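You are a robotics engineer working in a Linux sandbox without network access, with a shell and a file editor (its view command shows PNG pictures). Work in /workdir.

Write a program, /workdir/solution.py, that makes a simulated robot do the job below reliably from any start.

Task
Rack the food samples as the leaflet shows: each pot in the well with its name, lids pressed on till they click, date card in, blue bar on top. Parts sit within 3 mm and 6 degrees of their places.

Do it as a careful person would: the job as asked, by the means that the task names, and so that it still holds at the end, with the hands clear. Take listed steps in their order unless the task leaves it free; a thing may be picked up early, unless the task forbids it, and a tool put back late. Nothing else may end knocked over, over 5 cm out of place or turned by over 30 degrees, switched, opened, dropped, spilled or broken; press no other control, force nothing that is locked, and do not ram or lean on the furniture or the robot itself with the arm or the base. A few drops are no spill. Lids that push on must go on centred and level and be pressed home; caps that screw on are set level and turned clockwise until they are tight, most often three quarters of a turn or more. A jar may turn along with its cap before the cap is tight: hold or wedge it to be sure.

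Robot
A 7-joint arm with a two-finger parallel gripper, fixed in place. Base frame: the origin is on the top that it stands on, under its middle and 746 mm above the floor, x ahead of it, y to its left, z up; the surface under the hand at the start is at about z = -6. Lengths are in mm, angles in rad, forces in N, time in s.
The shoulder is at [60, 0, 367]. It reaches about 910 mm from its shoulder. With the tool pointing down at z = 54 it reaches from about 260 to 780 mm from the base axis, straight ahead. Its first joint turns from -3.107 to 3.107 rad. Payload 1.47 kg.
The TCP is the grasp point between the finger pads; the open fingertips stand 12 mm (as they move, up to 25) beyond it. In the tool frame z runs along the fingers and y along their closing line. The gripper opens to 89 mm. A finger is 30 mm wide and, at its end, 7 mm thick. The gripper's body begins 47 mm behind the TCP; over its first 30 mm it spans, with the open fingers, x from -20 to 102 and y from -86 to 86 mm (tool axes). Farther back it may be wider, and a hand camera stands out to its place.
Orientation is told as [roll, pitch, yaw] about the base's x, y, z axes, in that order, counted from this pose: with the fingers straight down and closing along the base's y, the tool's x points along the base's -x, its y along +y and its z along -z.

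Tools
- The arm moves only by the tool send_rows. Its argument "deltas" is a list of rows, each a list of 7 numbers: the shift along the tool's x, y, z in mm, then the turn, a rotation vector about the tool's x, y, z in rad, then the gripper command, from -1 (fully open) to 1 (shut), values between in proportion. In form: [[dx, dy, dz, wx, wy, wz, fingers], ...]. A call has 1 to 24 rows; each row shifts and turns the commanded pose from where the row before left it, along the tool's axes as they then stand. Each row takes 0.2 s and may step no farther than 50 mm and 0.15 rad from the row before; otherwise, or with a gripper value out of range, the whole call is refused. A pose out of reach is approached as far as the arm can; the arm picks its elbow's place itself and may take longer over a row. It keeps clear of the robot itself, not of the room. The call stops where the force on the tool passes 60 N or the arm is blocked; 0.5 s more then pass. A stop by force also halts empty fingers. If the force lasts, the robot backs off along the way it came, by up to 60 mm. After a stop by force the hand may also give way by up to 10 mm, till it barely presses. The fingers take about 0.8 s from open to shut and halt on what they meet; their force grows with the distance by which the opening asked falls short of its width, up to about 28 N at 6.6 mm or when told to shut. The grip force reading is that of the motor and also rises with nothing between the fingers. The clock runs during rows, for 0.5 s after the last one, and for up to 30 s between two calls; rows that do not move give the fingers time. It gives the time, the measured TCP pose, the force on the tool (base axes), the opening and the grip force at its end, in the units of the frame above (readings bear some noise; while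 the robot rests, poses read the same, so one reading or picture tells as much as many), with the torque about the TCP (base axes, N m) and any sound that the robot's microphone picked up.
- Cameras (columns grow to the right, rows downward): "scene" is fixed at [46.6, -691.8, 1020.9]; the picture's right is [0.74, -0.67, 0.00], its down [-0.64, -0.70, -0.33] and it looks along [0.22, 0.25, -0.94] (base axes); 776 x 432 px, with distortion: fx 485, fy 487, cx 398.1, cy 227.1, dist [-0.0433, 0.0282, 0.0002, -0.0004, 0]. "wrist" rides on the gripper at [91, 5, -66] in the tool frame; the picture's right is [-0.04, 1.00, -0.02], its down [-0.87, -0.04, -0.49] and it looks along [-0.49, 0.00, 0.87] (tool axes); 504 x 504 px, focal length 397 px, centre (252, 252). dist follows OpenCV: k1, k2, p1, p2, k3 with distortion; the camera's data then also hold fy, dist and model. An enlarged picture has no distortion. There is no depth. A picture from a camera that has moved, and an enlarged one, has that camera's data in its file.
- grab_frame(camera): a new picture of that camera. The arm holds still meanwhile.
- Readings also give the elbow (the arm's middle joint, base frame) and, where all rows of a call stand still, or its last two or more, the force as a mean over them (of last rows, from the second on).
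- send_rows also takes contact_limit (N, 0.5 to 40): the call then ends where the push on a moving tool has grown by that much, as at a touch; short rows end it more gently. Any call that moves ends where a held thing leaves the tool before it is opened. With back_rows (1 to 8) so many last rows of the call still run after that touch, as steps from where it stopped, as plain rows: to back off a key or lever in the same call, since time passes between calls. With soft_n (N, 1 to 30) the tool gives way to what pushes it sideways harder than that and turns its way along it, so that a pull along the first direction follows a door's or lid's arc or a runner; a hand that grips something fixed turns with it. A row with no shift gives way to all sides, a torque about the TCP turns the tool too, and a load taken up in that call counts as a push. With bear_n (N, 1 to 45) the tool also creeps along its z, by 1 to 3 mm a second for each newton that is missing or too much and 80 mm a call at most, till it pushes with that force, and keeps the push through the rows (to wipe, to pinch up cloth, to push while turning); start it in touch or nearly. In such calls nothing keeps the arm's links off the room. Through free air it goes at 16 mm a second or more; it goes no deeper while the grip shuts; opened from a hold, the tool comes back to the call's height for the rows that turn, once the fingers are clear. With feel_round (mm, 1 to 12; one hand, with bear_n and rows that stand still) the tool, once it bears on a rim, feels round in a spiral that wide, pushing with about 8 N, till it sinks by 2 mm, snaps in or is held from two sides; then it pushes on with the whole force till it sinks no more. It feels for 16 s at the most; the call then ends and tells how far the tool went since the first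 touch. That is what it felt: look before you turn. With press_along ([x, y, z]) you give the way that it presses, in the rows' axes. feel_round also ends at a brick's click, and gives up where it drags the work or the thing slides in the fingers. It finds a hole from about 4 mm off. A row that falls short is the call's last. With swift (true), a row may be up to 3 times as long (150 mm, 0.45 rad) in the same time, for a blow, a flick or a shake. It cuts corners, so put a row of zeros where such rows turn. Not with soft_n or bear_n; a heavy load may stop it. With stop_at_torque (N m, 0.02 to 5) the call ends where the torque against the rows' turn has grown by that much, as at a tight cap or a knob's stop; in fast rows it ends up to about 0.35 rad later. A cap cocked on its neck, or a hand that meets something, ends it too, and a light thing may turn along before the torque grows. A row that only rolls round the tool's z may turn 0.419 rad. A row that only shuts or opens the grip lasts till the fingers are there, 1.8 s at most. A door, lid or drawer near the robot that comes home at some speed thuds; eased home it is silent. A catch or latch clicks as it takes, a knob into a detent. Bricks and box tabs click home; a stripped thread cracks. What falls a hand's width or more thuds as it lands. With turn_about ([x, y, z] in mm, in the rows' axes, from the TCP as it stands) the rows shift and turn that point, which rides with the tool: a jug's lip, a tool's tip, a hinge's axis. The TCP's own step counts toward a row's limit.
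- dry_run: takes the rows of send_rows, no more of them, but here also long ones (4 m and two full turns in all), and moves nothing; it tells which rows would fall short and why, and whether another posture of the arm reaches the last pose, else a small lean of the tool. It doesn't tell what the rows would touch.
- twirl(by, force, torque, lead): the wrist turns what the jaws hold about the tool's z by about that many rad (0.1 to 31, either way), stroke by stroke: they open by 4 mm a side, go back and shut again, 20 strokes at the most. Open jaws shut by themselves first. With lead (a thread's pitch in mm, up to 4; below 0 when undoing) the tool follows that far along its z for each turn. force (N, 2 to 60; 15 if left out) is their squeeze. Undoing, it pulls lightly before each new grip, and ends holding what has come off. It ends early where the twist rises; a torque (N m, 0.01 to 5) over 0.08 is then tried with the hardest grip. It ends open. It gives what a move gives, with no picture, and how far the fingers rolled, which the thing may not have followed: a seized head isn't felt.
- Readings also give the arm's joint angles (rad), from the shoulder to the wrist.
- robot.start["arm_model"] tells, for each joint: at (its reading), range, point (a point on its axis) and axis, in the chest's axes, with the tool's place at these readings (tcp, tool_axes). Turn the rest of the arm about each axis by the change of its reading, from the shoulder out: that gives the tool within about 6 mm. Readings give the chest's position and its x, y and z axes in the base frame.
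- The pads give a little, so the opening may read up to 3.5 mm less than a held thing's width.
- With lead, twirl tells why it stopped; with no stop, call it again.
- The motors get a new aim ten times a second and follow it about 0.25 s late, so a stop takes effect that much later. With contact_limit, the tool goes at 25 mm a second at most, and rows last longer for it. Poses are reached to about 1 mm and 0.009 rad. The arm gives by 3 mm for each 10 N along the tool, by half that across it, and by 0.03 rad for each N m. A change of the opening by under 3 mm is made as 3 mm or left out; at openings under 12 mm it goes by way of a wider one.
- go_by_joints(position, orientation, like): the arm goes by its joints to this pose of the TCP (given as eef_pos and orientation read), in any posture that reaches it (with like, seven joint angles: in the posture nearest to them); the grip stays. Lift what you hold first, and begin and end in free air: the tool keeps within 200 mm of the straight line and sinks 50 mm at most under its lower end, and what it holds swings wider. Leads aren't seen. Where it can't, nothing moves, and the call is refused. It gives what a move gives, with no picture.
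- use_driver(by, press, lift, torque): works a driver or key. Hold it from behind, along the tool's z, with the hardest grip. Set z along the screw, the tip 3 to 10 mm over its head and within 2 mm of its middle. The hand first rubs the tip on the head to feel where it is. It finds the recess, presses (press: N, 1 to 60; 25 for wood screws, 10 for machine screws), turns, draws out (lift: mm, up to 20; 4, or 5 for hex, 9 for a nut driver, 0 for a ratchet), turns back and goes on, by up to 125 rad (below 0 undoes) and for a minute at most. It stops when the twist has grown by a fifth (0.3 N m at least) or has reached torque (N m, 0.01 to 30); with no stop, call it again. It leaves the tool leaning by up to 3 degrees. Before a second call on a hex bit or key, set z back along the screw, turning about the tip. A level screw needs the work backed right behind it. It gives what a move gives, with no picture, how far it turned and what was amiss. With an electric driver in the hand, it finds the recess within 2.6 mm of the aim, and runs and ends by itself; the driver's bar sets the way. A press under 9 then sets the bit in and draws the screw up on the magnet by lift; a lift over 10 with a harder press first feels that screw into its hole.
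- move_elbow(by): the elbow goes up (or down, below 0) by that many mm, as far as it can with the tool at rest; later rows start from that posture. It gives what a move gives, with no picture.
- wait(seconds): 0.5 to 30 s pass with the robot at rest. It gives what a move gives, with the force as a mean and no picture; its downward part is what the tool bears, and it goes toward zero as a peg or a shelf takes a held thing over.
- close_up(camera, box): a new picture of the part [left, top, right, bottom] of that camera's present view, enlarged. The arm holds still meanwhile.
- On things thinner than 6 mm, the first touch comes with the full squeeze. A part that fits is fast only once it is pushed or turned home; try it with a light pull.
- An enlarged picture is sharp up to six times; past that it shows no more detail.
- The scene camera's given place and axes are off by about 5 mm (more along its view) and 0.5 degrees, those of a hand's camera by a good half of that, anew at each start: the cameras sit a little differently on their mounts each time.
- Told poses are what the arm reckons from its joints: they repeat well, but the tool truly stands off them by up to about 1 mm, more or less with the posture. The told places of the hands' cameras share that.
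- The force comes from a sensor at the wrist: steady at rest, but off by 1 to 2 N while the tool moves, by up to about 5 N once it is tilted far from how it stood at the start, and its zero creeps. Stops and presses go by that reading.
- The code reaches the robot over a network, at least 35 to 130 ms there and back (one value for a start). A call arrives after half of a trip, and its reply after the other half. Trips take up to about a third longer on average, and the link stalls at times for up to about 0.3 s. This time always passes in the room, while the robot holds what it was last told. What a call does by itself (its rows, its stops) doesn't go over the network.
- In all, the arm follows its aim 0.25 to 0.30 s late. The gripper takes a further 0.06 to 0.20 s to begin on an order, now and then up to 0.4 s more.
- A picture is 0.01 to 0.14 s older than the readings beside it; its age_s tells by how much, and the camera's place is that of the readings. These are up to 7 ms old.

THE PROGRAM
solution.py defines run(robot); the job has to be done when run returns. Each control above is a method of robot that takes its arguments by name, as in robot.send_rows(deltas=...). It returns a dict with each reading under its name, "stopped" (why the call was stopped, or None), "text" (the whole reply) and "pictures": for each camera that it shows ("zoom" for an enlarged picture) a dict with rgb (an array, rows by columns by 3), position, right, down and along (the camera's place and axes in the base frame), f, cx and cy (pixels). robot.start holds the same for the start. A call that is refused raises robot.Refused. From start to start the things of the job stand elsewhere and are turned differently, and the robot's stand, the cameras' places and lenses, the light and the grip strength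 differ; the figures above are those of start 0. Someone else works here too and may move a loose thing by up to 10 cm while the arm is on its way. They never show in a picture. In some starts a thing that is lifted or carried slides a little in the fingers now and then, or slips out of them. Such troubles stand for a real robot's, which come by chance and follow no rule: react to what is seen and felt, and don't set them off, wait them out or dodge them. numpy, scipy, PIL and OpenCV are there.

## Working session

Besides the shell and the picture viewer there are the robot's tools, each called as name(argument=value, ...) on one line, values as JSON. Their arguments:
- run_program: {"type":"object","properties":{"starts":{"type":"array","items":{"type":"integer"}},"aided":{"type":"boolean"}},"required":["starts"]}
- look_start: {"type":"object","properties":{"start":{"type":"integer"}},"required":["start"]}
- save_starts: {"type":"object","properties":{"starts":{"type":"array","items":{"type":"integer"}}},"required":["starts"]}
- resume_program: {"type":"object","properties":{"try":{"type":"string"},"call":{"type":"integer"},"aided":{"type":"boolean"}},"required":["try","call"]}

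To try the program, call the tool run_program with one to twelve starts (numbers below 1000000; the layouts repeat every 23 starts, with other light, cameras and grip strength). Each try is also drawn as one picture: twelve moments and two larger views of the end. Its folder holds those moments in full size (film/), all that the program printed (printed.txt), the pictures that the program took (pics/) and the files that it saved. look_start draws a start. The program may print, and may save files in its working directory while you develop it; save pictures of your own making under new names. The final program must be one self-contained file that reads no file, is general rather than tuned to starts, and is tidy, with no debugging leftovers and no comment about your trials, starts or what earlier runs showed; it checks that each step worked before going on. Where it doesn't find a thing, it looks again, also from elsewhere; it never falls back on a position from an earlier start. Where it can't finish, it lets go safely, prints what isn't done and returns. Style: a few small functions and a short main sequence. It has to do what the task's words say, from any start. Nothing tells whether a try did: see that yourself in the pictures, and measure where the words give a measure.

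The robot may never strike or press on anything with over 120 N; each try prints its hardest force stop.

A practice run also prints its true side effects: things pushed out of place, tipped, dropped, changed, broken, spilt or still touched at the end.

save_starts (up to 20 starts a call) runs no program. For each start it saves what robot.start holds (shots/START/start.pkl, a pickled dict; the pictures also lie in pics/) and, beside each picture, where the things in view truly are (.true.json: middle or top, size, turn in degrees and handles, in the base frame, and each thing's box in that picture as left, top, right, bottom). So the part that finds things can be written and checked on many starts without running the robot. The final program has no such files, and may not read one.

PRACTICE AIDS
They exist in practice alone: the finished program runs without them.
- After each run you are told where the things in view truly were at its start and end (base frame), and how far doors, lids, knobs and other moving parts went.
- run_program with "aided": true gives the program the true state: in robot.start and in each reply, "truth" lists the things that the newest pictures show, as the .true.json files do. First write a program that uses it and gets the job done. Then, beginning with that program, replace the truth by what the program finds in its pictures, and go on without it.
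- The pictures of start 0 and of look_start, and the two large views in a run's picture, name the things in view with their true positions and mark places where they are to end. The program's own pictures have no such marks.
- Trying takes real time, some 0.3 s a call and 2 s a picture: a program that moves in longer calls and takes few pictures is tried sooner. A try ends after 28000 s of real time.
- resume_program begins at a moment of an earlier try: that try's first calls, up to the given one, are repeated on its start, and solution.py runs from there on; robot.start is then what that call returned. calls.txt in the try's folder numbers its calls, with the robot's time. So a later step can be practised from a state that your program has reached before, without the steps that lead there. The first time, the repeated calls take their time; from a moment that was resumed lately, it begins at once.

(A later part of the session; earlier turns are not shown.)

run_program(starts=[165,168,169,171,173,176,182,183,184,185], aided=true)

```text
start 165: the program ran to its end; ended at 551 s after 331 calls; force stops 0; side effects: none; picture: runs/045_start165/film.png
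truly, at the start (base frame, mm): sample rack middle [327.0, -359.0, 43.0], turned -87.0 degrees; stew sample pot middle [229.0, -58.0, 27.0], turned -132.0 degrees; rice sample pot middle [150.0, -342.0, 27.0], turned -62.0 degrees; peas sample pot middle [401.0, -66.0, 27.0], turned 85.0 degrees; beetroot sample pot middle [475.0, -236.0, 27.0], turned 18.0 degrees; custard sample pot middle [532.0, -45.0, 27.0], turned 148.0 degrees; date card middle [470.0, -372.0, 58.0], turned -81.0 degrees; keeper bar middle [90.0, -404.0, 14.0], turned -93.0 degrees; pot lid middle [452.0, -505.0, 6.0], turned 72.0 degrees; pot lid middle [390.0, -692.0, 6.0], turned -29.0 degrees; pot lid middle [216.0, -705.0, 6.0], turned 169.0 degrees; pot lid middle [207.0, -631.0, 6.0], turned -100.0 degrees; pot lid middle [432.0, -572.0, 6.0], turned -106.0 degrees; card stand middle [473.0, -372.0, 11.0], turned -81.0 degrees; leaflet middle [621.0, -324.0, 131.0], turned -90.0 degrees
truly, at the end (base frame, mm): sample rack middle [327.0, -359.0, 43.0], turned -87.0 degrees; stew sample pot middle [323.0, -244.0, 38.0], turned 50.0 degrees; rice sample pot middle [320.0, -351.0, 51.0], turned 71.0 degrees; peas sample pot middle [401.0, -66.0, 27.0], turned 85.0 degrees; beetroot sample pot middle [475.0, -236.0, 27.0], turned 18.0 degrees; date card middle [470.0, -372.0, 58.0], turned -81.0 degrees; keeper bar middle [90.0, -404.0, 14.0], turned -93.0 degrees; pot lid middle [452.0, -505.0, 6.0], turned 72.0 degrees; pot lid middle [390.0, -692.0, 6.0], turned -29.0 degrees; pot lid middle [216.0, -705.0, 6.0], turned 169.0 degrees; pot lid middle [207.0, -631.0, 6.0], turned -100.0 degrees; pot lid middle [432.0, -572.0, 6.0], turned -106.0 degrees; leaflet middle [621.0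, -324.0, 131.0], turned -90.0 degrees; card stand middle [473.0, -372.0, 11.0], turned -81.0 degrees
Stopped: the rice was not found. Not done: pots, lids, date card, bar.

start 168: the program ran to its end; ended at 734 s after 456 calls; force stops 0; side effects: none; picture: runs/045_start168/film.png
truly, at the start (base frame, mm): sample rack middle [419.0, 34.0, 39.0], turned -33.0 degrees; stew sample pot middle [519.0, 120.0, 24.0], turned -141.0 degrees; rice sample pot middle [298.0, -169.0, 24.0], turned 15.0 degrees; peas sample pot middle [254.0, 366.0, 24.0], turned 156.0 degrees; beetroot sample pot middle [394.0, 310.0, 24.0], turned 80.0 degrees; custard sample pot middle [442.0, 198.0, 24.0], turned -75.0 degrees; date card middle [637.0, -42.0, 53.0], turned -39.0 degrees; keeper bar middle [364.0, -66.0, 13.0], turned -39.0 degrees; pot lid middle [542.0, -207.0, 4.0], turned -55.0 degrees; pot lid middle [413.0, -226.0, 4.0], turned 55.0 degrees; pot lid middle [500.0, -275.0, 4.0], turned 60.0 degrees; pot lid middle [651.0, -127.0, 4.0], turned -98.0 degrees; pot lid middle [629.0, -258.0, 4.0], turned -101.0 degrees; leaflet middle [704.0, 190.0, 121.0], turned -38.0 degrees; card stand middle [638.0, -40.0, 9.0], turned -39.0 degrees
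truly, at the end (base frame, mm): sample rack middle [419.0, 36.0, 39.0], turned -34.0 degrees; stew sample pot middle [345.0, 98.0, 56.0], turned 177.0 degrees; rice sample pot middle [298.0, -169.0, 24.0], turned 15.0 degrees; peas sample pot middle [254.0, 366.0, 24.0], turned 156.0 degrees; beetroot sample pot middle [394.0, 310.0, 24.0], turned 80.0 degrees; custard sample pot middle [442.0, 198.0, 24.0], turned -75.0 degrees; date card middle [637.0, -42.0, 53.0], turned -39.0 degrees; keeper bar middle [364.0, -66.0, 13.0], turned -39.0 degrees; pot lid middle [542.0, -207.0, 4.0], turned -55.0 degrees; pot lid middle [413.0, -226.0, 4.0], turned 55.0 degrees; pot lid middle [500.0, -275.0, 4.0], turned 60.0 degrees; pot lid middle [651.0, -127.0, 4.0], turned -98.0 degrees; pot lid middle [629.0, -258.0, 4.0], turned -101.0 degrees
Stopped: the stew is not in its place. Not done: pots, lids, date card, bar.

start 169: the program ran to its end; ended at 479 s after 323 calls; force stops 0; side effects: none; picture: runs/045_start169/film.png
truly, at the start (base frame, mm): sample rack middle [212.0, -384.0, 41.0], turned -92.0 degrees; stew sample pot middle [316.0, -280.0, 25.0], turned -164.0 degrees; rice sample pot middle [349.0, -50.0, 25.0], turned -113.0 degrees; peas sample pot middle [245.0, -121.0, 25.0], turned -75.0 degrees; beetroot sample pot middle [16.0, -421.0, 25.0], turned -119.0 degrees; custard sample pot middle [232.0, -61.0, 25.0], turned 145.0 degrees; date card middle [393.0, -532.0, 55.0], turned -63.0 degrees; keeper bar middle [107.0, -392.0, 14.0], turned -87.0 degrees; pot lid middle [102.0, -612.0, 5.0], turned -141.0 degrees; pot lid middle [175.0, -708.0, 5.0], turned -41.0 degrees; pot lid middle [37.0, -539.0, 5.0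], turned 47.0 degrees; pot lid middle [241.0, -726.0, 5.0], turned -167.0 degrees; pot lid middle [353.0, -672.0, 5.0], turned 23.0 degrees; leaflet middle [514.0, -275.0, 125.0], turned -81.0 degrees; card stand middle [390.0, -533.0, 10.0], turned -63.0 degrees
truly, at the end (base frame, mm): sample rack middle [212.0, -384.0, 41.0], turned -92.0 degrees; stew sample pot middle [213.0, -272.0, 43.0], turned 162.0 degrees; rice sample pot middle [349.0, -50.0, 25.0], turned -113.0 degrees; peas sample pot middle [245.0, -121.0, 25.0], turned -75.0 degrees; beetroot sample pot middle [16.0, -421.0, 25.0], turned -119.0 degrees; custard sample pot middle [232.0, -61.0, 25.0], turned 145.0 degrees; date card middle [393.0, -532.0, 55.0], turned -63.0 degrees; keeper bar middle [107.0, -392.0, 14.0], turned -87.0 degrees; pot lid middle [102.0, -612.0, 5.0], turned -141.0 degrees; pot lid middle [175.0, -708.0, 5.0], turned -41.0 degrees; pot lid middle [37.0, -539.0, 5.0], turned 47.0 degrees; pot lid middle [241.0, -726.0, 5.0], turned -167.0 degrees; pot lid middle [353.0, -672.0, 5.0], turned 23.0 degrees
Stopped: the stew was not found. Not done: pots, lids, date card, bar.

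start 171: the program ran to its end; ended at 446 s after 272 calls; force stops 0; side effects: none; picture: runs/045_start171/film.png
truly, at the start (base frame, mm): sample rack middle [466.0, -204.0, 35.0], turned -49.0 degrees; stew sample pot middle [286.0, 156.0, 19.0], turned 114.0 degrees; rice sample pot middle [371.0, 6.0, 19.0], turned -39.0 degrees; peas sample pot middle [278.0, -342.0, 19.0], turned 35.0 degrees; custard sample pot middle [179.0, -282.0, 19.0], turned -48.0 degrees; date card middle [656.0, -199.0, 48.0], turned -67.0 degrees; keeper bar middle [343.0, -263.0, 8.0], turned -42.0 degrees; pot lid middle [658.0, -423.0, 0.0], turned -50.0 degrees; pot lid middle [361.0, -379.0, 0.0], turned 57.0 degrees; pot lid middle [584.0, -115.0, 0.0], turned 169.0 degrees; pot lid middle [506.0, -548.0, 0.0], turned 149.0 degrees; pot lid middle [632.0, -488.0, 0.0], turned 151.0 degrees
truly, at the end (base frame, mm): sample rack middle [467.0, -204.0, 35.0], turned -49.0 degrees; stew sample pot middle [398.0, -120.0, 30.0], turned 35.0 degrees; rice sample pot middle [433.0, -161.0, 30.0], turned -118.0 degrees; peas sample pot middle [426.0, -261.0, 16.0], turned 79.0 degrees; beetroot sample pot middle [195.0, -83.0, 19.0], turned -177.0 degrees; custard sample pot middle [179.0, -282.0, 19.0], turned -48.0 degrees; date card middle [656.0, -199.0, 48.0], turned -67.0 degrees; keeper bar middle [343.0, -263.0, 8.0], turned -42.0 degrees; pot lid middle [658.0, -423.0, 0.0], turned -50.0 degrees; pot lid middle [361.0, -379.0, 0.0], turned 57.0 degrees; pot lid middle [584.0, -115.0, 0.0], turned 169.0 degrees; pot lid middle [506.0, -548.0, 0.0], turned 149.0 degrees; pot lid middle [632.0, -488.0, 0.0], turned 151.0 degrees
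Stopped: the peas was not found. Not done: pots, lids, date card, bar.

start 173: the program ran to its end; ended at 1087 s after 740 calls; force stops 0; side effects: none; picture: runs/045_start173/film.png
truly, at the start (base frame, mm): sample rack middle [294.0, 318.0, 41.0], turned -1.0 degrees; stew sample pot middle [-8.0, 273.0, 25.0], turned -145.0 degrees; rice sample pot middle [198.0, 451.0, 25.0], turned 133.0 degrees; peas sample pot middle [89.0, 424.0, 25.0], turned 167.0 degrees; beetroot sample pot middle [302.0, 77.0, 25.0], turned 88.0 degrees; custard sample pot middle [-66.0, 367.0, 25.0], turned -116.0 degrees; date card middle [358.0, 517.0, 54.0], turned 14.0 degrees; keeper bar middle [255.0, 193.0, 14.0], turned 14.0 degrees; pot lid middle [586.0, 272.0, 6.0], turned 141.0 degrees; pot lid middle [694.0, 245.0, 6.0], turned -151.0 degrees; pot lid middle [600.0, 187.0, 6.0], turned -68.0 degrees; pot lid middle [663.0, 357.0, 6.0], turned -161.0 degrees; pot lid middle [497.0, 540.0, 6.0], turned -41.0 degrees
truly, at the end (base frame, mm): sample rack middle [294.0, 318.0, 41.0], turned -1.0 degrees; stew sample pot middle [46.0, 279.0, 19.0], turned -86.0 degrees; rice sample pot middle [198.0, 451.0, 25.0], turned 133.0 degrees; peas sample pot middle [89.0, 424.0, 25.0], turned 167.0 degrees; beetroot sample pot middle [302.0, 77.0, 25.0], turned 88.0 degrees; custard sample pot middle [-66.0, 367.0, 25.0], turned -116.0 degrees; date card middle [358.0, 517.0, 54.0], turned 14.0 degrees; keeper bar middle [255.0, 193.0, 14.0], turned 14.0 degrees; pot lid middle [586.0, 272.0, 6.0], turned 141.0 degrees; pot lid middle [694.0, 245.0, 6.0], turned -151.0 degrees; pot lid middle [600.0, 187.0, 6.0], turned -68.0 degrees; pot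 lid middle [663.0, 357.0, 6.0], turned -161.0 degrees; pot lid middle [497.0, 540.0, 6.0], turned -41.0 degrees
Stopped: the stew is not in its place. Not done: pots, lids, date card, bar.

start 176: the program ran to its end; ended at 416 s after 243 calls; force stops 0; side effects: none; picture: runs/045_start176/film.png
truly, at the start (base frame, mm): sample rack middle [516.0, 282.0, 41.0], turned -121.0 degrees; stew sample pot middle [295.0, 287.0, 25.0], turned 45.0 degrees; rice sample pot middle [636.0, 247.0, 25.0], turned -176.0 degrees; peas sample pot middle [314.0, 460.0, 25.0], turned 96.0 degrees; beetroot sample pot middle [807.0, 401.0, 25.0], turned -8.0 degrees; custard sample pot middle [691.0, 503.0, 25.0], turned 134.0 degrees; date card middle [541.0, 64.0, 56.0], turned -103.0 degrees; keeper bar middle [411.0, 291.0, 13.0], turned -119.0 degrees; pot lid middle [320.0, 93.0, 4.0], turned -50.0 degrees; pot lid middle [331.0, -41.0, 4.0], turned 26.0 degrees; pot lid middle [429.0, -102.0, 4.0], turned -49.0 degrees; pot lid middle [184.0, 269.0, 4.0], turned 0.0 degrees; card stand middle [544.0, 63.0, 10.0], turned -103.0 degrees
truly, at the end (base frame, mm): sample rack middle [516.0, 282.0, 41.0], turned -121.0 degrees; stew sample pot middle [543.0, 442.0, 24.0], turned 43.0 degrees; rice sample pot middle [636.0, 247.0, 25.0], turned -176.0 degrees; peas sample pot middle [314.0, 460.0, 25.0], turned 96.0 degrees; beetroot sample pot middle [807.0, 401.0, 25.0], turned -8.0 degrees; custard sample pot middle [691.0, 503.0, 25.0], turned 134.0 degrees; keeper bar middle [388.0, 300.0, 13.0], turned -103.0 degrees; pot lid middle [320.0, 93.0, 4.0], turned -50.0 degrees; pot lid middle [429.0, -102.0, 4.0], turned -49.0 degrees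; pot lid middle [184.0, 269.0, 4.0], turned 0.0 degrees; pot lid middle [402.0, 35.0, 4.0], turned -43.0 degrees
Stopped: the stew was not found. Not done: pots, lids, date card, bar.

start 182: the program ran to its end; ended at 1523 s after 918 calls; force stops 0; side effects: none; picture: runs/045_start182/film.png
truly, at the start (base frame, mm): sample rack middle [141.0, -383.0, 41.0], turned -95.0 degrees; stew sample pot middle [304.0, -363.0, 25.0], turned 144.0 degrees; rice sample pot middle [-32.0, -338.0, 25.0], turned -26.0 degrees; peas sample pot middle [257.0, -64.0, 25.0], turned -39.0 degrees; custard sample pot middle [306.0, -244.0, 25.0], turned 88.0 degrees; date card middle [282.0, -516.0, 55.0], turned -116.0 degrees; keeper bar middle [38.0, -354.0, 13.0], turned -92.0 degrees; pot lid middle [-90.0, -530.0, 5.0], turned 101.0 degrees; pot lid middle [154.0, -624.0, 5.0], turned 57.0 degrees; pot lid middle [-47.0, -687.0, 5.0], turned 87.0 degrees; pot lid middle [126.0, -710.0, 5.0], turned -144.0 degrees; pot lid middle [52.0, -596.0, 5.0], turned -63.0 degrees; leaflet middle [458.0, -261.0, 125.0], turned -88.0 degrees; card stand middle [284.0, -517.0, 10.0], turned -116.0 degrees
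truly, at the end (base frame, mm): sample rack middle [141.0, -383.0, 41.0], turned -95.0 degrees; stew sample pot middle [153.0, -274.0, 36.0], turned 109.0 degrees; rice sample pot middle [148.0, -329.0, 36.0], turned -82.0 degrees; peas sample pot middle [143.0, -383.0, 36.0], turned -65.0 degrees; beetroot sample pot middle [12.0, -466.0, 26.0], turned -51.0 degrees; custard sample pot middle [306.0, -244.0, 25.0], turned 88.0 degrees; date card middle [282.0, -516.0, 55.0], turned -116.0 degrees; keeper bar middle [-15.0, -385.0, 13.0], turned -65.0 degrees; pot lid middle [-90.0, -530.0, 5.0], turned 101.0 degrees; pot lid middle [154.0, -624.0, 5.0], turned 57.0 degrees; pot lid middle [-47.0, -687.0, 5.0], turned 87.0 degrees; pot lid middle [126.0, -710.0, 5.0], turned -144.0 degrees; pot lid middle [52.0, -596.0, 5.0], turned -63.0 degrees
Stopped: the beetroot was not found. Not done: pots, lids, date card, bar.

start 183: the program ran to its end; ended at 1885 s after 1182 calls; force stops 0; side effects: none; picture: runs/045_start183/film.png
truly, at the start (base frame, mm): sample rack middle [558.0, -162.0, 38.0], turned -180.0 degrees; stew sample pot middle [828.0, 4.0, 20.0], turned -167.0 degrees; rice sample pot middle [609.0, -269.0, 20.0], turned 152.0 degrees; peas sample pot middle [721.0, 76.0, 20.0], turned -11.0 degrees; beetroot sample pot middle [830.0, -143.0, 20.0], turned -114.0 degrees; custard sample pot middle [848.0, -306.0, 20.0], turned 135.0 degrees; date card middle [443.0, -298.0, 53.0], turned -170.0 degrees; keeper bar middle [493.0, -24.0, 7.0], turned -164.0 degrees; pot lid middle [413.0, 56.0, -2.0], turned -111.0 degrees; pot lid middle [237.0, -387.0, -2.0], turned -95.0 degrees; pot lid middle [276.0, 52.0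, -2.0], turned -32.0 degrees; pot lid middle [266.0, -142.0, -2.0], turned 6.0 degrees; pot lid middle [196.0, -147.0, -2.0], turned 166.0 degrees; leaflet middle [557.0, -422.0, 132.0], turned -169.0 degrees; card stand middle [443.0, -296.0, 3.0], turned -170.0 degrees
truly, at the end (base frame, mm): sample rack middle [558.0, -161.0, 38.0], turned -180.0 degrees; stew sample pot middle [680.0, -163.0, 32.0], turned 15.0 degrees; rice sample pot middle [618.0, -163.0, 32.0], turned -45.0 degrees; peas sample pot middle [556.0, -163.0, 32.0], turned -148.0 degrees; beetroot sample pot middle [495.0, -164.0, 32.0], turned -162.0 degrees; custard sample pot middle [434.0, -164.0, 32.0], turned -146.0 degrees; date card middle [558.0, -210.0, 61.0], turned -180.0 degrees; keeper bar middle [558.0, -163.0, 81.0], turned 180.0 degrees; pot lid middle [434.0, -164.0, 57.0], turned -6.0 degrees; pot lid middle [618.0, -163.0, 57.0], turned -41.0 degrees; pot lid middle [495.0, -164.0, 57.0], turned -74.0 degrees; pot lid middle [680.0, -163.0, 57.0], turned -132.0 degrees; pot lid middle [556.0, -163.0, 57.0], turned -172.0 degrees; leaflet middle [557.0, -422.0, 132.0], turned -169.0 degrees; card stand middle [447.0, -308.0, 3.0], turned -160.0 degrees

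start 184: the program ran to its end; ended at 680 s after 386 calls; force stops 0; side effects: none; picture: runs/045_start184/film.png
truly, at the start (base frame, mm): sample rack middle [253.0, -333.0, 40.0], turned -79.0 degrees; stew sample pot middle [359.0, -131.0, 23.0], turned 37.0 degrees; rice sample pot middle [192.0, -103.0, 23.0], turned -99.0 degrees; peas sample pot middle [352.0, -231.0, 23.0], turned -46.0 degrees; beetroot sample pot middle [26.0, -331.0, 23.0], turned -102.0 degrees; custard sample pot middle [426.0, 1.0, 23.0], turned 34.0 degrees; date card middle [411.0, -461.0, 55.0], turned -103.0 degrees; keeper bar middle [115.0, -350.0, 10.0], turned -77.0 degrees; pot lid middle [46.0, -435.0, 1.0], turned -53.0 degrees; pot lid middle [331.0, -614.0, 1.0], turned -14.0 degrees; pot lid middle [126.0, -572.0, 1.0], turned -23.0 degrees; pot lid middle [434.0, -730.0, 1.0], turned -56.0 degrees; pot lid middle [110.0, -724.0, 1.0], turned 114.0 degrees; leaflet middle [560.0, -321.0, 131.0], turned -86.0 degrees; card stand middle [409.0, -460.0, 6.0], turned -103.0 degrees
truly, at the end (base frame, mm): sample rack middle [253.0, -333.0, 40.0], turned -79.0 degrees; stew sample pot middle [232.0, -215.0, 34.0], turned -154.0 degrees; rice sample pot middle [243.0, -274.0, 34.0], turned 54.0 degrees; peas sample pot middle [255.0, -333.0, 34.0], turned -80.0 degrees; beetroot sample pot middle [176.0, -345.0, 15.0], turned 12.0 degrees; custard sample pot middle [426.0, 1.0, 23.0], turned 34.0 degrees; date card middle [411.0, -461.0, 55.0], turned -103.0 degrees; keeper bar middle [112.0, -347.0, 10.0], turned -77.0 degrees; pot lid middle [46.0, -435.0, 1.0], turned -53.0 degrees; pot lid middle [331.0, -614.0, 1.0], turned -14.0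 degrees; pot lid middle [126.0, -572.0, 1.0], turned -23.0 degrees; pot lid middle [434.0, -730.0, 1.0], turned -56.0 degrees; pot lid middle [110.0, -724.0, 1.0], turned 114.0 degrees
Stopped: the beetroot was not found. Not done: pots, lids, date card, bar.

start 185: the program ran to its end; ended at 2221 s after 1495 calls; force stops 0; side effects: none; picture: runs/045_start185/film.png
truly, at the start (base frame, mm): sample rack middle [294.0, 355.0, 36.0], turned 6.0 degrees; stew sample pot middle [236.0, 512.0, 19.0], turned 119.0 degrees; rice sample pot middle [-163.0, 350.0, 19.0], turned 47.0 degrees; peas sample pot middle [66.0, 283.0, 19.0], turned -46.0 degrees; beetroot sample pot middle [310.0, 115.0, 19.0], turned 87.0 degrees; custard sample pot middle [-25.0, 351.0, 19.0], turned 128.0 degrees; date card middle [343.0, 503.0, 51.0], turned 32.0 degrees; keeper bar middle [266.0, 237.0, 7.0], turned -2.0 degrees; pot lid middle [405.0, 115.0, -2.0], turned -101.0 degrees; pot lid middle [508.0, 412.0, -2.0], turned 46.0 degrees; pot lid middle [570.0, 283.0, -2.0], turned -96.0 degrees; pot lid middle [539.0, 515.0, -2.0], turned 88.0 degrees; pot lid middle [662.0, 390.0, -2.0], turned -147.0 degrees; card stand middle [342.0, 505.0, 3.0], turned 32.0 degrees
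truly, at the end (base frame, mm): sample rack middle [294.0, 355.0, 36.0], turned 6.0 degrees; stew sample pot middle [179.0, 345.0, 31.0], turned 84.0 degrees; rice sample pot middle [237.0, 352.0, 31.0], turned -8.0 degrees; peas sample pot middle [294.0, 357.0, 31.0], turned 152.0 degrees; beetroot sample pot middle [352.0, 363.0, 31.0], turned 70.0 degrees; custard sample pot middle [410.0, 370.0, 31.0], turned -180.0 degrees; date card middle [289.0, 402.0, 58.0], turned 6.0 degrees; keeper bar middle [293.0, 357.0, 77.0], turned 6.0 degrees; pot lid middle [294.0, 357.0, 55.0], turned -110.0 degrees; pot lid middle [410.0, 370.0, 55.0], turned 76.0 degrees; pot lid middle [237.0, 352.0, 55.0], turned -120.0 degrees; pot lid middle [352.0, 363.0, 55.0], turned 147.0 degrees; pot lid middle [179.0, 345.0, 55.0], turned -171.0 degrees; card stand middle [341.0, 505.0, 3.0], turned 32.0 degrees; leaflet middle [140.0, 642.0, 125.0], turned 11.0 degrees
```

```bash
cd /workdir/runs && for d in 045_*; do echo "== $d"; grep -E '^!! (INJECT|GAVE|fallen|TROUBLE|HEARD)' $d/log.txt | grep -v 'in bring' | cut -c4-130 | uniq | head -40; done
```

```text
== 045_start165
INJECT stew 2 of 21
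TROUBLE in set_down injected drop
fallen stew 0.55 err[13.6 -1.4 -0.0] tilt 91.5/0.0 true 89 0.55 err[0.2 0.3 -1.8] tilt 91.5/0.0 true 89
INJECT rice 9 of 12
TROUBLE in insert injected drop
fallen rice 0.49 err[39.5 29.1 -22.1] tilt 18.2/0.0 true 98 0.28 err[-32.6 38.1 -15.7] tilt 16.0/0.0 true 98
fallen rice 0.47 err[10.6 -3.0 -12.4] tilt 60.4/0.0 true 98 0.34 err[5.6 -4.3 11.9] tilt 86.7/0.0 true 98
fallen rice 0.28 err[180.7 13.1 -39.5] tilt 87.1/0.0 true 98 0.21 err[-215.6 -56.2 -27.7] tilt 96.6/0.0 true 98
fallen rice 0.52 err[1.9 0.4 0.2] tilt 92.5/0.0 true 98 0.32 err[6.3 -5.1 12.2] tilt 88.7/0.0 true 98
fallen rice 0.28 err[179.7 6.9 -32.2] tilt 74.4/0.0 true 98 0.19 err[-220.7 -23.7 -25.2] tilt 82.9/0.0 true 98
fallen rice 0.0 err[-49.0 8.8 -24.7] tilt 0.0/0.0 true 98 0.31 err[-35.1 36.1 -17.9] tilt 14.2/0.0 true 98
TROUBLE in search the rice was not found
GAVE UP rice the rice was not found
== 045_start168
INJECT stew 12 of 15
TROUBLE in insert injected drop
TROUBLE in take the stew is not between the fingers
GAVE UP stew the stew is not in its place
== 045_start169
INJECT stew 9 of 14
TROUBLE in insert injected drop
fallen stew 0.63 err[-4.2 1.0 16.6] tilt 15.0/0.0 true 48 0.48 err[1.0 9.7 -10.1] tilt 14.2/0.0 true 48
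fallen stew 0.33 err[-48.3 -155.3 7.0] tilt 14.2/0.0 true 48 0.35 err[-3.0 -165.4 -12.9] tilt -0.5/0.0 true 48
fallen stew 0.31 err[198.2 -105.9 6.6] tilt 14.9/0.0 true 48 0.35 err[223.0 -27.2 6.5] tilt 14.8/0.0 true 48
TROUBLE in reach_round the fingers did not get round the stew
fallen stew 0.62 err[2.6 -0.2 2.9] tilt 38.6/0.0 true 47 0.45 err[1.6 -1.5 -2.9] tilt 34.4/0.0 true 47
fallen stew 0.19 err[-87.2 8.4 -31.8] tilt 94.2/0.0 true 47 0.17 err[-52.9 11.7 -22.9] tilt 80.2/0.0 true 47
fallen stew 0.62 err[1.1 -3.5 -6.1] tilt 7.3/0.0 true 47 0.46 err[1.6 -1.4 -2.7] tilt 34.6/0.0 true 47
fallen stew 0.36 err[-12.2 -598.7 -19.8] tilt 73.8/0.0 true 47 0.12 err[572.9 119.5 28.3] tilt 91.1/0.0 true 47
fallen stew 0.31 err[299.0 -572.4 -31.1] tilt 93.0/0.0 true 47 0.14 err[563.3 249.1 -22.8] tilt 96.8/0.0 true 47
TROUBLE in search the stew was not found
GAVE UP stew the stew was not found
== 045_start171
INJECT rice 0 of 19
TROUBLE in insert injected drop
fallen rice 0.94 err[-0.0 -0.2 -2.7] tilt 91.0/0.0 true 89 0.68 err[-0.4 0.4 -1.5] tilt 89.4/0.0 true 89
INJECT peas 8 of 15
TROUBLE in insert injected drop
fallen peas 0.63 err[1.3 -0.6 -0.9] tilt 75.5/0.0 true 78 0.49 err[1.8 -0.2 -3.5] tilt 76.8/0.0 true 78
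fallen peas 0.64 err[1.3 -0.4 -0.8] tilt 75.6/0.0 true 78 0.48 err[1.8 -0.1 -3.8] tilt 77.3/0.0 true 78
TROUBLE in search the peas was not found
GAVE UP peas the peas was not found
== 045_start173
INJECT stew 0 of 25
TROUBLE in insert injected drop
fallen stew 0.8 err[-0.7 1.1 -0.2] tilt 87.1/0.0 true 89 0.57 err[-0.2 0.6 0.2] tilt 90.3/0.0 true 89
TROUBLE in reach_round the fingers did not get round the stew
fallen stew 0.75 err[-0.7 1.6 0.3] tilt 88.0/0.0 true 89 0.57 err[-0.4 0.7 -0.2] tilt 90.3/0.0 true 89
TROUBLE in reach_round the fingers did not get round the stew
fallen stew 0.79 err[-0.8 1.5 0.2] tilt 88.1/0.0 true 89 0.57 err[-0.2 0.7 -0.0] tilt 90.4/0.0 true 89
TROUBLE in reach_round the fingers did not get round the stew
fallen stew 0.79 err[-0.7 1.6 0.1] tilt 87.9/0.0 true 89 0.57 err[-0.1 0.9 0.4] tilt 90.1/0.0 true 89
TROUBLE in reach_round the fingers did not get round the stew
fallen stew 0.75 err[-0.7 1.7 0.4] tilt 87.5/0.0 true 89 0.56 err[-0.8 0.7 -1.2] tilt 93.3/0.0 true 89
TROUBLE in reach_round the fingers did not get round the stew
fallen stew 0.75 err[-0.4 1.3 0.4] tilt 88.1/0.0 true 89 0.58 err[-0.2 0.8 0.5] tilt 90.1/0.0 true 89
TROUBLE in reach_round the fingers did not get round the stew
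fallen stew 0.77 err[-0.8 1.6 0.1] tilt 87.9/0.0 true 89 0.56 err[-0.3 0.7 -0.3] tilt 90.3/0.0 true 89
TROUBLE in reach_round the fingers did not get round the stew
fallen stew 0.75 err[-0.7 1.4 0.8] tilt 88.5/0.0 true 89 0.56 err[-0.4 0.8 0.1] tilt 91.0/0.0 true 89
TROUBLE in reach_round the fingers did not get round the stew
fallen stew 0.74 err[-0.5 1.5 0.8] tilt 87.1/0.0 true 89 0.56 err[-0.2 0.7 -0.5] tilt 90.6/0.0 true 89
TROUBLE in reach_round the fingers did not get round the stew
fallen stew 0.79 err[-0.6 1.3 -0.7] tilt 88.3/0.0 true 89 0.57 err[-0.1 0.7 0.9] tilt 89.7/0.0 true 89
TROUBLE in reach_round the fingers did not get round the stew
fallen stew 0.76 err[-0.7 1.5 0.0] tilt 87.6/0.0 true 89 0.57 err[-0.3 0.8 0.1] tilt 90.6/0.0 true 89
TROUBLE in reach_round the fingers did not get round the stew
fallen stew 0.73 err[-0.4 1.6 0.9] tilt 87.2/0.0 true 89 0.59 err[-0.2 0.7 0.1] tilt 90.2/0.0 true 89
GAVE UP stew the stew is not in its place
== 045_start176
INJECT stew 18 of 22
TROUBLE in insert injected drop
fallen stew 0.47 err[-18.3 4.7 -9.1] tilt 86.8/0.0 true 91 0.48 err[-0.5 1.2 -1.1] tilt 90.7/0.0 true 91
fallen stew 0.47 err[-93.8 -329.0 -15.5] tilt 87.0/0.0 true 91 0.35 err[-130.1 -321.0 -10.9] tilt 97.7/0.0 true 91
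fallen stew 0.46 err[74.8 90.5 17.8] tilt 83.6/0.0 true 91 0.37 err[108.3 122.3 -13.2] tilt 86.3/0.0 true 91
fallen stew 0.49 err[-107.5 -324.9 -16.1] tilt 88.2/0.0 true 91 0.37 err[-127.7 -320.9 -8.3] tilt 96.0/0.0 true 91
fallen stew 0.46 err[-20.1 4.9 -7.9] tilt 91.0/0.0 true 91 0.46 err[-0.3 1.3 -0.3] tilt 90.0/0.0 true 91
fallen stew 0.44 err[55.7 114.7 -2.7] tilt 69.2/0.0 true 91 0.36 err[115.7 122.4 -8.5] tilt 92.4/0.0 true 91
TROUBLE in search the stew was not found
GAVE UP stew the stew was not found
== 045_start182
INJECT rice 12 of 17
TROUBLE in insert injected drop
fallen rice 0.89 err[-0.1 0.8 -0.2] tilt 92.7/0.0 true 89 0.75 err[0.4 0.5 -0.3] tilt 91.2/0.0 true 89
TROUBLE in take the rice is not between the fingers
fallen rice 0.79 err[0.3 -1.1 -0.4] tilt 91.0/0.0 true 89 0.63 err[0.1 -0.8 0.5] tilt 88.3/0.0 true 89
TROUBLE in reach_round the fingers did not get round the rice
fallen rice 0.78 err[0.2 -0.2 -1.1] tilt 91.2/0.0 true 89 0.61 err[0.0 -0.1 1.3] tilt 87.8/0.0 true 89
TROUBLE in reach_round the fingers did not get round the rice
fallen rice 0.79 err[0.9 0.0 -2.1] tilt 90.8/0.0 true 89 0.59 err[0.7 0.1 0.7] tilt 89.7/0.0 true 89
TROUBLE in reach_round the fingers did not get round the rice
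fallen rice 0.76 err[0.6 -0.6 -1.7] tilt 91.0/0.0 true 89 0.61 err[0.5 -0.6 0.8] tilt 89.7/0.0 true 89
TROUBLE in reach_round the fingers did not get round the rice
fallen rice 0.82 err[0.8 -1.2 -1.1] tilt 91.7/0.0 true 89 0.66 err[0.5 -0.9 0.9] tilt 88.3/0.0 true 89
TROUBLE in reach_round the fingers did not get round the rice
fallen rice 0.86 err[1.3 -1.0 -1.1] tilt 90.9/0.0 true 89 0.63 err[1.1 -0.6 0.2] tilt 90.5/0.0 true 89
TROUBLE in take the hand did not arrive (stopped in row 5: the held thing left the tool; the commanded pose is now the measured
fallen rice 0.77 err[0.7 -0.7 -1.7] tilt 92.6/0.0 true 89 0.65 err[0.7 -0.6 0.7] tilt 89.2/0.0 true 89
TROUBLE in take the hand did not arrive (stopped in row 5: the held thing left the tool; the commanded pose is now the measured
fallen rice 0.79 err[-0.2 0.6 -1.3] tilt 90.4/0.0 true 89 0.65 err[-0.3 0.2 0.8] tilt 88.9/0.0 true 89
INJECT peas 0 of 12
TROUBLE in insert injected drop
fallen peas 0.68 err[0.2 -0.3 -0.9] tilt 89.4/0.0 true 89 0.56 err[0.4 0.3 1.7] tilt 89.8/0.0 true 89
INJECT beetroot 46 of 55
TROUBLE in set_down injected drop
fallen beetroot 0.66 err[-0.6 -0.3 -3.3] tilt 91.5/0.0 true 91 0.48 err[-0.4 0.5 1.3] tilt 90.0/0.0 true 91
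fallen beetroot 0.66 err[-0.8 -0.4 -3.4] tilt 91.9/0.0 true 91 0.48 err[-0.5 0.2 1.2] tilt 90.6/0.0 true 91
TROUBLE in search the beetroot was not found
GAVE UP beetroot the beetroot was not found
== 045_start183
INJECT stew 17 of 25
TROUBLE in set_down injected drop
fallen stew 0.63 err[-0.1 -1.6 -1.7] tilt 95.7/0.0 true 89 0.67 err[-0.7 -0.7 -0.7] tilt 89.1/0.0 true 89
TROUBLE in set_down the hand did not arrive (stopped in row 7: the held thing left the tool; the commanded pose is now the meas
fallen stew 0.72 err[-0.7 -0.9 -2.2] tilt 93.0/0.0 true 89 0.71 err[-1.1 -0.3 -0.8] tilt 87.9/0.0 true 89
TROUBLE in insert the hand did not arrive (stopped in row 7: the held thing left the tool; the commanded pose is now the measur
fallen stew 0.62 err[6.9 4.0 18.2] tilt 47.6/0.0 true 89 0.59 err[0.1 0.6 -1.5] tilt 91.3/0.0 true 89
INJECT rice 6 of 21
TROUBLE in insert injected drop
fallen rice 0.79 err[0.7 2.4 -1.6] tilt 89.9/0.0 true 90 0.64 err[0.5 1.4 -1.6] tilt 92.9/0.0 true 90
INJECT peas 17 of 21
TROUBLE in insert injected drop
fallen peas 0.79 err[-1.0 0.2 0.4] tilt 88.8/0.0 true 89 0.72 err[-0.9 0.2 -1.4] tilt 89.9/0.0 true 89
INJECT beetroot 38 of 41
TROUBLE in set_down injected drop
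fallen beetroot 0.67 err[1.7 -1.7 -2.3] tilt 81.4/0.0 true 89 0.57 err[1.4 0.1 -2.5] tilt 83.5/0.0 true 89
INJECT custard 8 of 14
TROUBLE in insert injected drop
fallen custard 0.58 err[-0.6 -1.0 -0.7] tilt 89.3/0.0 true 89 0.7 err[-0.1 -0.7 -0.7] tilt 89.4/0.0 true 89
INJECT lid 25 of 33
TROUBLE in insert injected drop
INJECT lid 1 of 39
TROUBLE in insert injected drop
INJECT lid 3 of 10
TROUBLE in set_down injected drop
INJECT lid 27 of 43
TROUBLE in set_down injected drop
INJECT lid 10 of 18
TROUBLE in insert injected drop
== 045_start184
INJECT stew 6 of 15
TROUBLE in insert injected drop
fallen stew 0.66 err[0.4 -1.0 -0.2] tilt 89.6/0.0 true 89 0.55 err[0.2 -1.0 -0.5] tilt 87.7/0.0 true 89
INJECT rice 4 of 11
TROUBLE in set_down injected drop
fallen rice 0.79 err[0.3 -0.2 0.4] tilt 86.4/0.0 true 89 0.64 err[0.0 0.1 -1.2] tilt 89.8/0.0 true 89
INJECT beetroot 10 of 17
TROUBLE in insert injected drop
fallen beetroot 0.56 err[-1.2 1.3 1.4] tilt 88.1/0.0 true 90 0.48 err[-1.0 0.0 -1.4] tilt 90.3/0.0 true 90
fallen beetroot 0.59 err[-1.2 1.3 1.4] tilt 88.2/0.0 true 90 0.47 err[-1.0 -0.0 0.2] tilt 90.5/0.0 true 90
TROUBLE in search the beetroot was not found
GAVE UP beetroot the beetroot was not found
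== 045_start185
INJECT stew 9 of 13
TROUBLE in insert injected drop
fallen stew 0.7 err[-0.4 -0.3 -1.1] tilt 90.2/0.0 true 89 0.61 err[-0.6 0.2 -1.6] tilt 90.1/0.0 true 89
INJECT rice 3 of 6
TROUBLE in set_down injected drop
TROUBLE in take the rice is not between the fingers
fallen rice 0.81 err[-0.9 -1.0 -6.1] tilt 91.3/0.0 true 89 0.67 err[0.1 0.6 0.1] tilt 90.2/0.0 true 89
TROUBLE in take the hand did not arrive (stopped in row 5: the held thing left the tool; the commanded pose is now the measured
INJECT peas 22 of 26
TROUBLE in insert injected drop
TROUBLE in approach the peas could not be measured
fallen peas 0.68 err[1.4 0.6 -3.4] tilt 90.1/0.0 true 89 0.66 err[0.6 0.3 -2.3] tilt 90.1/0.0 true 89
TROUBLE in insert the hand did not arrive (stopped in row 6: the held thing left the tool; the commanded pose is now the measur
fallen peas 0.69 err[-0.2 0.4 -1.7] tilt 92.0/0.0 true 89 0.64 err[-0.3 0.0 -1.7] tilt 90.4/0.0 true 89
TROUBLE in set_down the hand did not arrive (out of reach)
fallen peas 0.65 err[0.3 0.1 -1.5] tilt 92.8/0.0 true 89 0.63 err[-0.3 -0.6 -2.9] tilt 90.9/0.0 true 89
TROUBLE in take the hand did not arrive (stopped in row 5: the held thing left the tool; the commanded pose is now the measured
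fallen peas 0.74 err[-0.2 -0.7 -2.4] tilt 91.7/0.0 true 89 0.69 err[-0.2 -0.2 -2.8] tilt 90.8/0.0 true 89
INJECT beetroot 0 of 17
TROUBLE in insert injected drop
INJECT custard 7 of 30
TROUBLE in insert injected drop
fallen custard 0.85 err[-0.6 0.2 -2.2] tilt 90.5/0.0 true 89 0.8 err[-0.6 0.3 -2.2] tilt 90.2/0.0 true 89
INJECT lid 10 of 18
TROUBLE in insert injected drop
INJECT lid 13 of 17
TROUBLE in insert injected drop
```

```bash
cd /workdir/runs && cat ../dev/lg.sh ../dev/ev.sh; grep -n -A42 'INJECT stew' 045_start168/log.txt | grep -v 'go_b' | cut -c1-200 | head -60
```

```text
#!/bin/bash
# lg.sh RUN FROM TO : log lines between call numbers
awk -v a=$2 -v b=$3 '/^    #/{n=substr($1,2)+0} n>=a&&n<=b' /workdir/runs/$1/log.txt | grep -v -E "^ +refine|^lower|^release|^line_up|^recognise|^approach|^plan_grasp|^shows_seated|send 1  .*F\[-?[01].0 -?[01].0 -?[01].0\] w[0-9.]*/[01] " | sed -E 's/\.0\b//g; s/-0\b([] ])/0\1/g; s/^ +//; s/STOP stopped in row ([0-9]+): the force on the tool changed.*/TOUCH \1/; s/; the commanded.*//; s/\{.contact_limit.: ([0-9]+)\}/cl\1/' | cut -c1-190
#!/bin/bash
# ev.sh RUN PATTERN [N] : compact log from the first line matching PATTERN
n=$(grep -n -m1 "$2" /workdir/runs/$1/log.txt | cut -d: -f1)
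tail -n +$n /workdir/runs/$1/log.txt | grep -v -E "refine|^lower|^line_up|^is_home|^recognise|^plan_grasp|^shows_seated|send 1  .*F\[-?[01].0 -?[01].0 -?[01].0\] w[0-9.]*/[01] " | sed -E 's/\.0\b//g; s/-0\b([] ])/0\1/g; s/^ +//; s/STOP stopped in row ([0-9]+): the force on the tool changed.*/TOUCH \1/; s/; the commanded.*//; s/\{.contact_limit.: ([0-9]+)\}/cl\1/; s/ q\[[^]]*\]//; s/ t[0-9]+ / /' | cut -c1-150 | head -${3:-50}
135:!! INJECT stew 12 of 15
136-    #53 send 15  t93 [329.7 94.6 115.3] [0.0 0.0 2.56] F[0.0 0.0 0.0] w48.3/0 q[0.4 -0.1 -0.1 2.9 -0.0 0.3 0.9]  
137-    #54 send 1  t94 [330.3 95.4 115.0] [0.0 0.0 2.56] F[0.0 0.0 0.0] w34.3/0 q[0.4 -0.1 -0.1 2.9 -0.0 0.3 0.9]  
138-!! TROUBLE in insert injected drop
139-recover
140-release
141-    #55 send 1  t95 [330.3 95.4 115.0] [0.0 0.0 2.56] F[0.0 0.0 0.0] w51.4/0 q[0.4 -0.1 -0.1 2.9 -0.0 0.3 0.9]  
142-    #56 send 5  t97 [329.9 95.0 184.7] [-0.0 0.0 2.56] F[0.0 0.0 0.0] w51.4/0 q[0.4 -0.4 -0.1 2.9 -0.1 0.6 1.0]  
143-    #57 send 1  t98 [329.9 95.3 184.4] [0.0 0.0 2.56] F[0.0 0.0 -0.0] w51.4/0 q[0.4 -0.4 -0.1 2.9 -0.1 0.6 1.0]  
144-search rack
145-    #58 send 10  t100 [541.2 169.7 344.6] [0.0 0.0 -2.8] F[0.0 0.0 -0.0] w51.1/0 q[0.5 0.1 -0.2 1.8 0.0 1.2 -0.0]  
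146-    #59 send 19  t105 [438.0 24.4 351.0] [0.0 0.37 -3.04] F[0.0 0.0 -0.0] w51.1/0 q[0.3 -0.6 -0.2 2.6 -0.2 0.7 0.1]  
147-    #60 send 1  t106 [438.3 24.4 351.1] [0.0 0.37 -3.04] F[1.0 0.0 0.0] w51.1/0 q[0.3 -0.6 -0.2 2.6 -0.2 0.7 0.1]  
148-      moved stew sample pot [519.0, 120.0, 24.0] [346.0, 98.0, 56.0] tilt 0
149-    look 15 #61
150-recognise rack
151-      refine rack d [-1.4 2.3 0.0] m 0.96 err[-0.3 0.2 0.8] tilt 0.0/0.0 true 0 dyaw -0.3
152-      refine rack d [-2.8 3.9 0.0] m 0.42 err[0.3 -26.1 0.8] tilt 0.0/0.0 true 0 dyaw -1.4
153-      refine rack d [-0.7 2.5 0.0] m 0.37 err[76.9 0.5 0.8] tilt 0.0/0.0 true 0 dyaw -0.3
154-      refine rack d [6.3 2.4 0.0] m 0.43 err[-62.5 0.4 0.8] tilt 0.0/0.0 true 0 dyaw -0.1
155-      refine rack d [-3.0 3.8 0.0] m 0.30 err[3.9 -85.1 0.8] tilt 0.0/0.0 true 0 dyaw 0.3
156-      refine rack d [-11.4 2.0 0.0] m 0.52 err[107.5 0.1 0.8] tilt 0.0/0.0 true 0 dyaw -0.2
157-      refine rack d [0.1 6.4 0.0] m 0.30 err[78.1 -22.1 0.8] tilt 0.0/0.0 true 0 dyaw -0.2
158-  -> err[-0.3 0.2 0.8] tilt 0.0/0.0 true 0 dyaw -0.3
159-search stew
160-    #62 send 19  t112 [406.7 108.0 363.3] [-0.0 0.22 -2.8] F[0.0 0.0 -0.0] w51.4/0 q[0.5 -0.6 -0.2 2.5 -0.1 1.0 0.0]  
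161-    #63 send 1  t113 [406.8 107.9 363.3] [-0.0 0.22 -2.8] F[1.0 0.0 -0.0] w51.4/0 q[0.5 -0.6 -0.2 2.5 -0.1 1.0 0.0]  
162-    look 16 #64
163-recognise stew
164-      refine stew d [0.0 0.6 0.0] m 0.81 err[-11.9 -1.2 -31.4] tilt 0.0/0.0 true 0
165-  -> err[-11.9 -1.2 -31.4] tilt 0.0/0.0 true 0
166-approach stew stew
167-    #65 send 1  t114 [406.8 107.9 363.3] [-0.0 0.22 -2.8] F[1.0 0.0 -0.0] w61.6/0 q[0.5 -0.6 -0.2 2.5 -0.1 1.0 0.0]  
168-plan_grasp stew stew
169-  -> [341.9 89.03 55.31 2.36 0.8] stretch 360 spin 2.1 regrasp
171-    #67 send 19  t121 [377.6 53.8 104.6] [-0.0 0.8 -0.79] F[0.0 0.0 -0.0] w61.6/0 q[0.1 0.5 -0.2 2.2 0.6 1.2 -2.9]  
172-    #68 send 1  t122 [377.4 53.7 104.5] [-0.0 0.8 -0.79] F[0.0 -0.0 -0.0] w61.2/0 q[0.1 0.5 -0.2 2.2 0.6 1.2 -2.9]  
173-    look 17 #69
174-recognise stew
175-      refine stew d [1.8 -5.0 0.0] m 0.51 err[-10.2 -5.8 -31.4] tilt 0.0/0.0 true 0
176-      refine stew d [-4.7 1.3 0.0] m 0.47 err[-2.9 8.9 -31.4] tilt 0.0/0.0 true 0
177-  -> False
```

```bash
cd /workdir/runs && grep -n -m1 -A36 '!! fallen' 045_start173/log.txt | grep -v 'refine' | cut -c1-250 | head -40
```

```text
219:!! fallen stew 0.8 err[-0.7 1.1 -0.2] tilt 87.1/0.0 true 89 0.57 err[-0.2 0.6 0.2] tilt 90.3/0.0 true 89
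220-approach stew stew
221-    #113 send 1  t165 [41.2 385.6 355.2] [0.0 0.37 -1.51] F[-0.0 -0.0 0.0] w60.8/0 q[0.9 -0.7 0.7 2.6 0.6 0.9 -0.5]  
222-plan_grasp stew stew
223-  -> [75.09 282.7 33.04 3.25 0.6] stretch 283 spin 1.7 regrasp
224-    #114 go_b 0  t167 [87.3 509.6 344.9] [-0.0 -0.0 -1.62] F[0.0 -1.0 0.0] w60.8/0 q[1.4 0.1 0.1 1.8 -0.0 1.2 0.0]  
225-    #115 send 16  t171 [114.4 287.1 90.5] [0.0 0.6 0.11] F[1.0 -1.0 0.0] w60.8/0 q[1.4 0.3 -0.3 2.6 0.8 0.9 -2.8]  
226-    #116 send 1  t172 [113.8 286.4 90.7] [0.0 0.6 0.11] F[0.0 -1.0 0.0] w60.8/0 q[1.4 0.3 -0.3 2.6 0.8 0.9 -2.8]  
227-    look 34 #117
228-recognise stew
230-  -> err[0.7 -0.2 0.2] tilt 90.3/0.0 true 89
231-reach_round stew
232-    #118 send 1  t174 [113.8 286.5 90.7] [0.0 0.6 0.11] F[0.0 -1.0 0.0] w46.8/0 q[1.4 0.3 -0.3 2.6 0.8 0.9 -2.8]  
233-    #119 send 1  t174 [110.1 285.5 82.1] [0.0 0.6 0.11] F[1.0 -1.0 0.0] w46.8/0 q[1.4 0.3 -0.3 2.6 0.8 0.8 -2.9]  
234-    #120 send 13 {'contact_limit': 8.0} t176 [98.1 283.9 65.5] [0.0 0.6 0.11] F[1.0 -1.0 0.0] w46.8/0 q[1.4 0.3 -0.3 2.6 0.9 0.8 -2.9]  
235-!! TROUBLE in reach_round the fingers did not get round the stew
236-recover
237-    #121 send 1  t177 [98.2 283.9 65.5] [0.0 0.6 0.11] F[1.0 -1.0 0.0] w58.9/0 q[1.4 0.3 -0.3 2.6 0.9 0.8 -2.9]  
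238-    #122 send 6  t179 [143.5 288.1 130.7] [0.0 0.6 0.11] F[0.0 -1.0 0.0] w58.9/0 q[1.4 0.2 -0.4 2.5 0.6 1.0 -2.8]  
239-    #123 send 1  t180 [143.1 288.0 130.5] [0.0 0.6 0.11] F[0.0 -1.0 0.0] w58.9/0 q[1.4 0.2 -0.4 2.5 0.6 1.0 -2.8]  
240-search rack
241-    #124 send 18  t184 [201.0 490.7 344.9] [0.0 0.0 -1.85] F[0.0 -0.0 -0.0] w58.9/0 q[1.3 0.1 0.0 1.8 -0.0 1.2 0.0]  
242-    #125 go_b 0  t187 [291.5 313.8 353.3] [0.0 0.41 -2.2] F[-0.0 -0.0 0.0] w58.9/0 q[0.2 -0.7 0.7 2.6 0.7 0.8 -0.5]  
243-    #126 send 1  t188 [291.3 314.2 353.6] [0.0 0.41 -2.2] F[-0.0 -0.0 0.0] w58.9/0 q[0.2 -0.7 0.7 2.6 0.7 0.8 -0.5]  
244-    look 35 #127
245-recognise rack
253-  -> err[-0.6 0.4 0.3] tilt 0.0/0.0 true 0 dyaw 0.3
254-search stew
255-    #128 go_b 0  t192 [10.1 364.0 368.5] [-0.0 0.16 -1.43] F[-0.0 -0.0 0.0] w58.9/0 q[1.1 -0.6 0.5 2.4 0.3 1.1 -0.3]  
```

```bash
cd /workdir/dev && cat lib.py t63.py; grep -n -B14 -m2 '!! fallen rice' ../runs/045_start165/log.txt | grep -E 'look|fallen' | cut -c1-120
```

```text
import glob, pickle, time, sys, os
exec(''.join(open(f).read() for f in sorted(glob.glob('/workdir/dev/src/*.py'))))
np.set_printoptions(suppress=True, precision=2, linewidth=200)
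def mkview(p, mount=np.zeros(6), white=1.0):
    v = View(dict(p, tcp=p['at']), p['axes'], p['opening'], mount, white); v.tag = p.get('tag'); return v
def datasets(pat='01[01]_*'):
    for f in sorted(glob.glob(f'/workdir/runs/{pat}/views.pkl')):
        yield (f.split('/')[-2],) + pickle.load(open(f, 'rb'))
def calibrated():
    cal=pickle.load(open('/workdir/dev/cal.pkl','rb'))
    for name,pics,known in datasets():
        foot,yaw,s,m=cal[name]; rack=Thing('rack',foot,yaw,s); w=white_of(mkview(pics[1],m),rack)
        yield name,[mkview(p,m,w) for p in pics],known,rack
ROBOT=Thing('robot',np.zeros(3))
def overlay(v,things,W=200,out=330,gain=1.3):
    c=v.project(things[0].at([0,0,SOLIDS[things[0].kind][0][6]/2])); k=out/W
    im=cv2.warpAffine(np.clip(v.rgb*gain,0,255).astype(np.uint8),np.c_[np.eye(2)*k,out/2-k*c],(out,out),flags=cv2.INTER_CUBIC)
    for t,col in zip(things,[(0,255,255),(255,0,255),(255,255,0)]):
        for sh,_ in outlines(t,v):
            for p in (v.project(t.outline(sh)[0])-c)*k+out/2: cv2.circle(im,tuple(np.clip(p*4,-9999,9999).round().astype(int).tolist()),4,col,-1,cv2.LINE_AA,2)
    return im
def sheet(ims,cols=5):
    ims=list(ims)
    while len(ims)%cols: ims.append(ims[0]*0)
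    cv2.imwrite('/workdir/dev/m.png',np.vstack([np.hstack(ims[i:i+cols]) for i in range(0,len(ims),cols)])[...,::-1])
def looks(run):
    out=[]
    for p in pickle.load(open(f'/workdir/runs/{run}/looks.pkl','rb')):
        p['rgb']=cv2.imdecode(p['png'],1); v=mkview(p,p['mount'],p['white']); v.p=p
        v.things=[Thing(**t) for t in p['things']]; v.load=p['load'] and Thing(**p['load']); v.rack=next((t for t in v.things if t.name=='rack'),None); out.append(v)
    return out
def true_of(v,t):
    key={'card':'date'}.get(t.name,t.name); h=max(b[6] for b in SOLIDS[t.kind])/2
    u=min((u for u in v.p['truth'] if key in u['name']),key=lambda u:np.linalg.norm(t.at([0,0,h])-u['centre']))
    return Thing(t.name,np.array(u['centre'])-h*t.scale*UP,t.yaw,t.scale),u
def draw(v,things,hid=(),k=2,gain=1.4):
    im=cv2.resize(np.clip(v.rgb*gain,0,255).astype(np.uint8),None,fx=k,fy=k,interpolation=cv2.INTER_CUBIC)
    for t,col in zip(things,[(0,255,255),(255,0,255),(255,255,0)]):
        for sh,_ in outlines(t,v):
            P=t.at(sh[0]); P=P[in_sight(P,v,hid)]
            for p in (v.project(P)+.5)*k-.5: cv2.circle(im,tuple(np.clip(p*4,-9999,9999).round().astype(int).tolist()),7,col,-1,cv2.LINE_AA,2)
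    return im
def surveys(pat='*'):
    """names of all recorded surveys"""
    return [f.split('/')[-2] for f in sorted(glob.glob(f'/workdir/runs/{pat}/looks.pkl'))]
def survey_of(run):
    L=looks(run); i=([i for i,v in enumerate(L) if len(v.things)>14]+[len(L)])[0]
    T={}
    for v in L[:i]:
        for u in v.p['truth']: T[(u['name'],*u['centre'])]=u
    V=[v for v in L[:i] if v.rack][:6]
    return V,V[0].rack,list(T.values())
def off(t,T):
    return min((np.linalg.norm(t.foot[:2]-u['centre'][:2]) for u in T if {'card':'date'}.get(t.name,t.name) in u['name']),default=999)
def pmap(f,xs):
    import multiprocessing as mp
    cv2.setNumThreads(1)
    with mp.get_context('fork').Pool(os.cpu_count()) as p: return p.map(f,xs,1)
def close_looks(run,kinds,mark='take '):
    """(index, view, thing, true foot) for the look before each take"""
    ls=open(f'/workdir/runs/{run}/log.txt').read().split('\n'); Ls=None
    for i,l in enumerate(ls):
        if not l.startswith(mark): continue
        j=i-1
        while not ls[j].startswith('    look') and not ls[j].startswith('    #'): j-=1
        name=l.split()[1]; name={'card':'stand'}.get(name,name)
        if not ls[j].startswith('    look') or ('pot' if name in FOODS else name) not in kinds: continue
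        Ls=Ls or looks(run); k=int(ls[j].split()[1]); v=Ls[k]
        t=min((t for t in v.things if t.name==name),key=lambda t:np.linalg.norm(t.foot-v.p['at']))
        if t.pitch or not any(name in u["name"] for u in v.p["truth"]): continue
        yield k,v,t,np.r_[true_of(v,t)[0].foot[:2],t.foot[2]]
import lib
from lib import *
lib.L=print; lib._err=lambda t:t.middle.round()
V=looks('044_start176'); E=[v for v in V if v.rack][:6]; W=V[27:34]
b=Bench.__new__(Bench); b.things=W[0].things; b.rack=W[0].rack; b.earlier=E; t,=b.named('peas'); b.look_down=lambda *a:W[0]; it=iter(W*3); b.look=lambda box:(print(box),next(it))[1]
t0=time.time(); print(recognise_fallen(b,t,W[1:]),t.middle,t.pitch,time.time()-t0)
424-    look 50 #203
426-    look 51 #205
429-    look 52 #208
431-    look 53 #210
436:!! fallen rice 0.49 err[39.5 29.1 -22.1] tilt 18.2/0.0 true 98 0.28 err[-32.6 38.1 -15.7] tilt 16.0/0.0 true 98
449-    look 58 #223
451-    look 59 #225
454-    look 60 #228
456-    look 61 #230
461:!! fallen rice 0.47 err[10.6 -3.0 -12.4] tilt 60.4/0.0 true 98 0.34 err[5.6 -4.3 11.9] tilt 86.7/0.0 true 98
```

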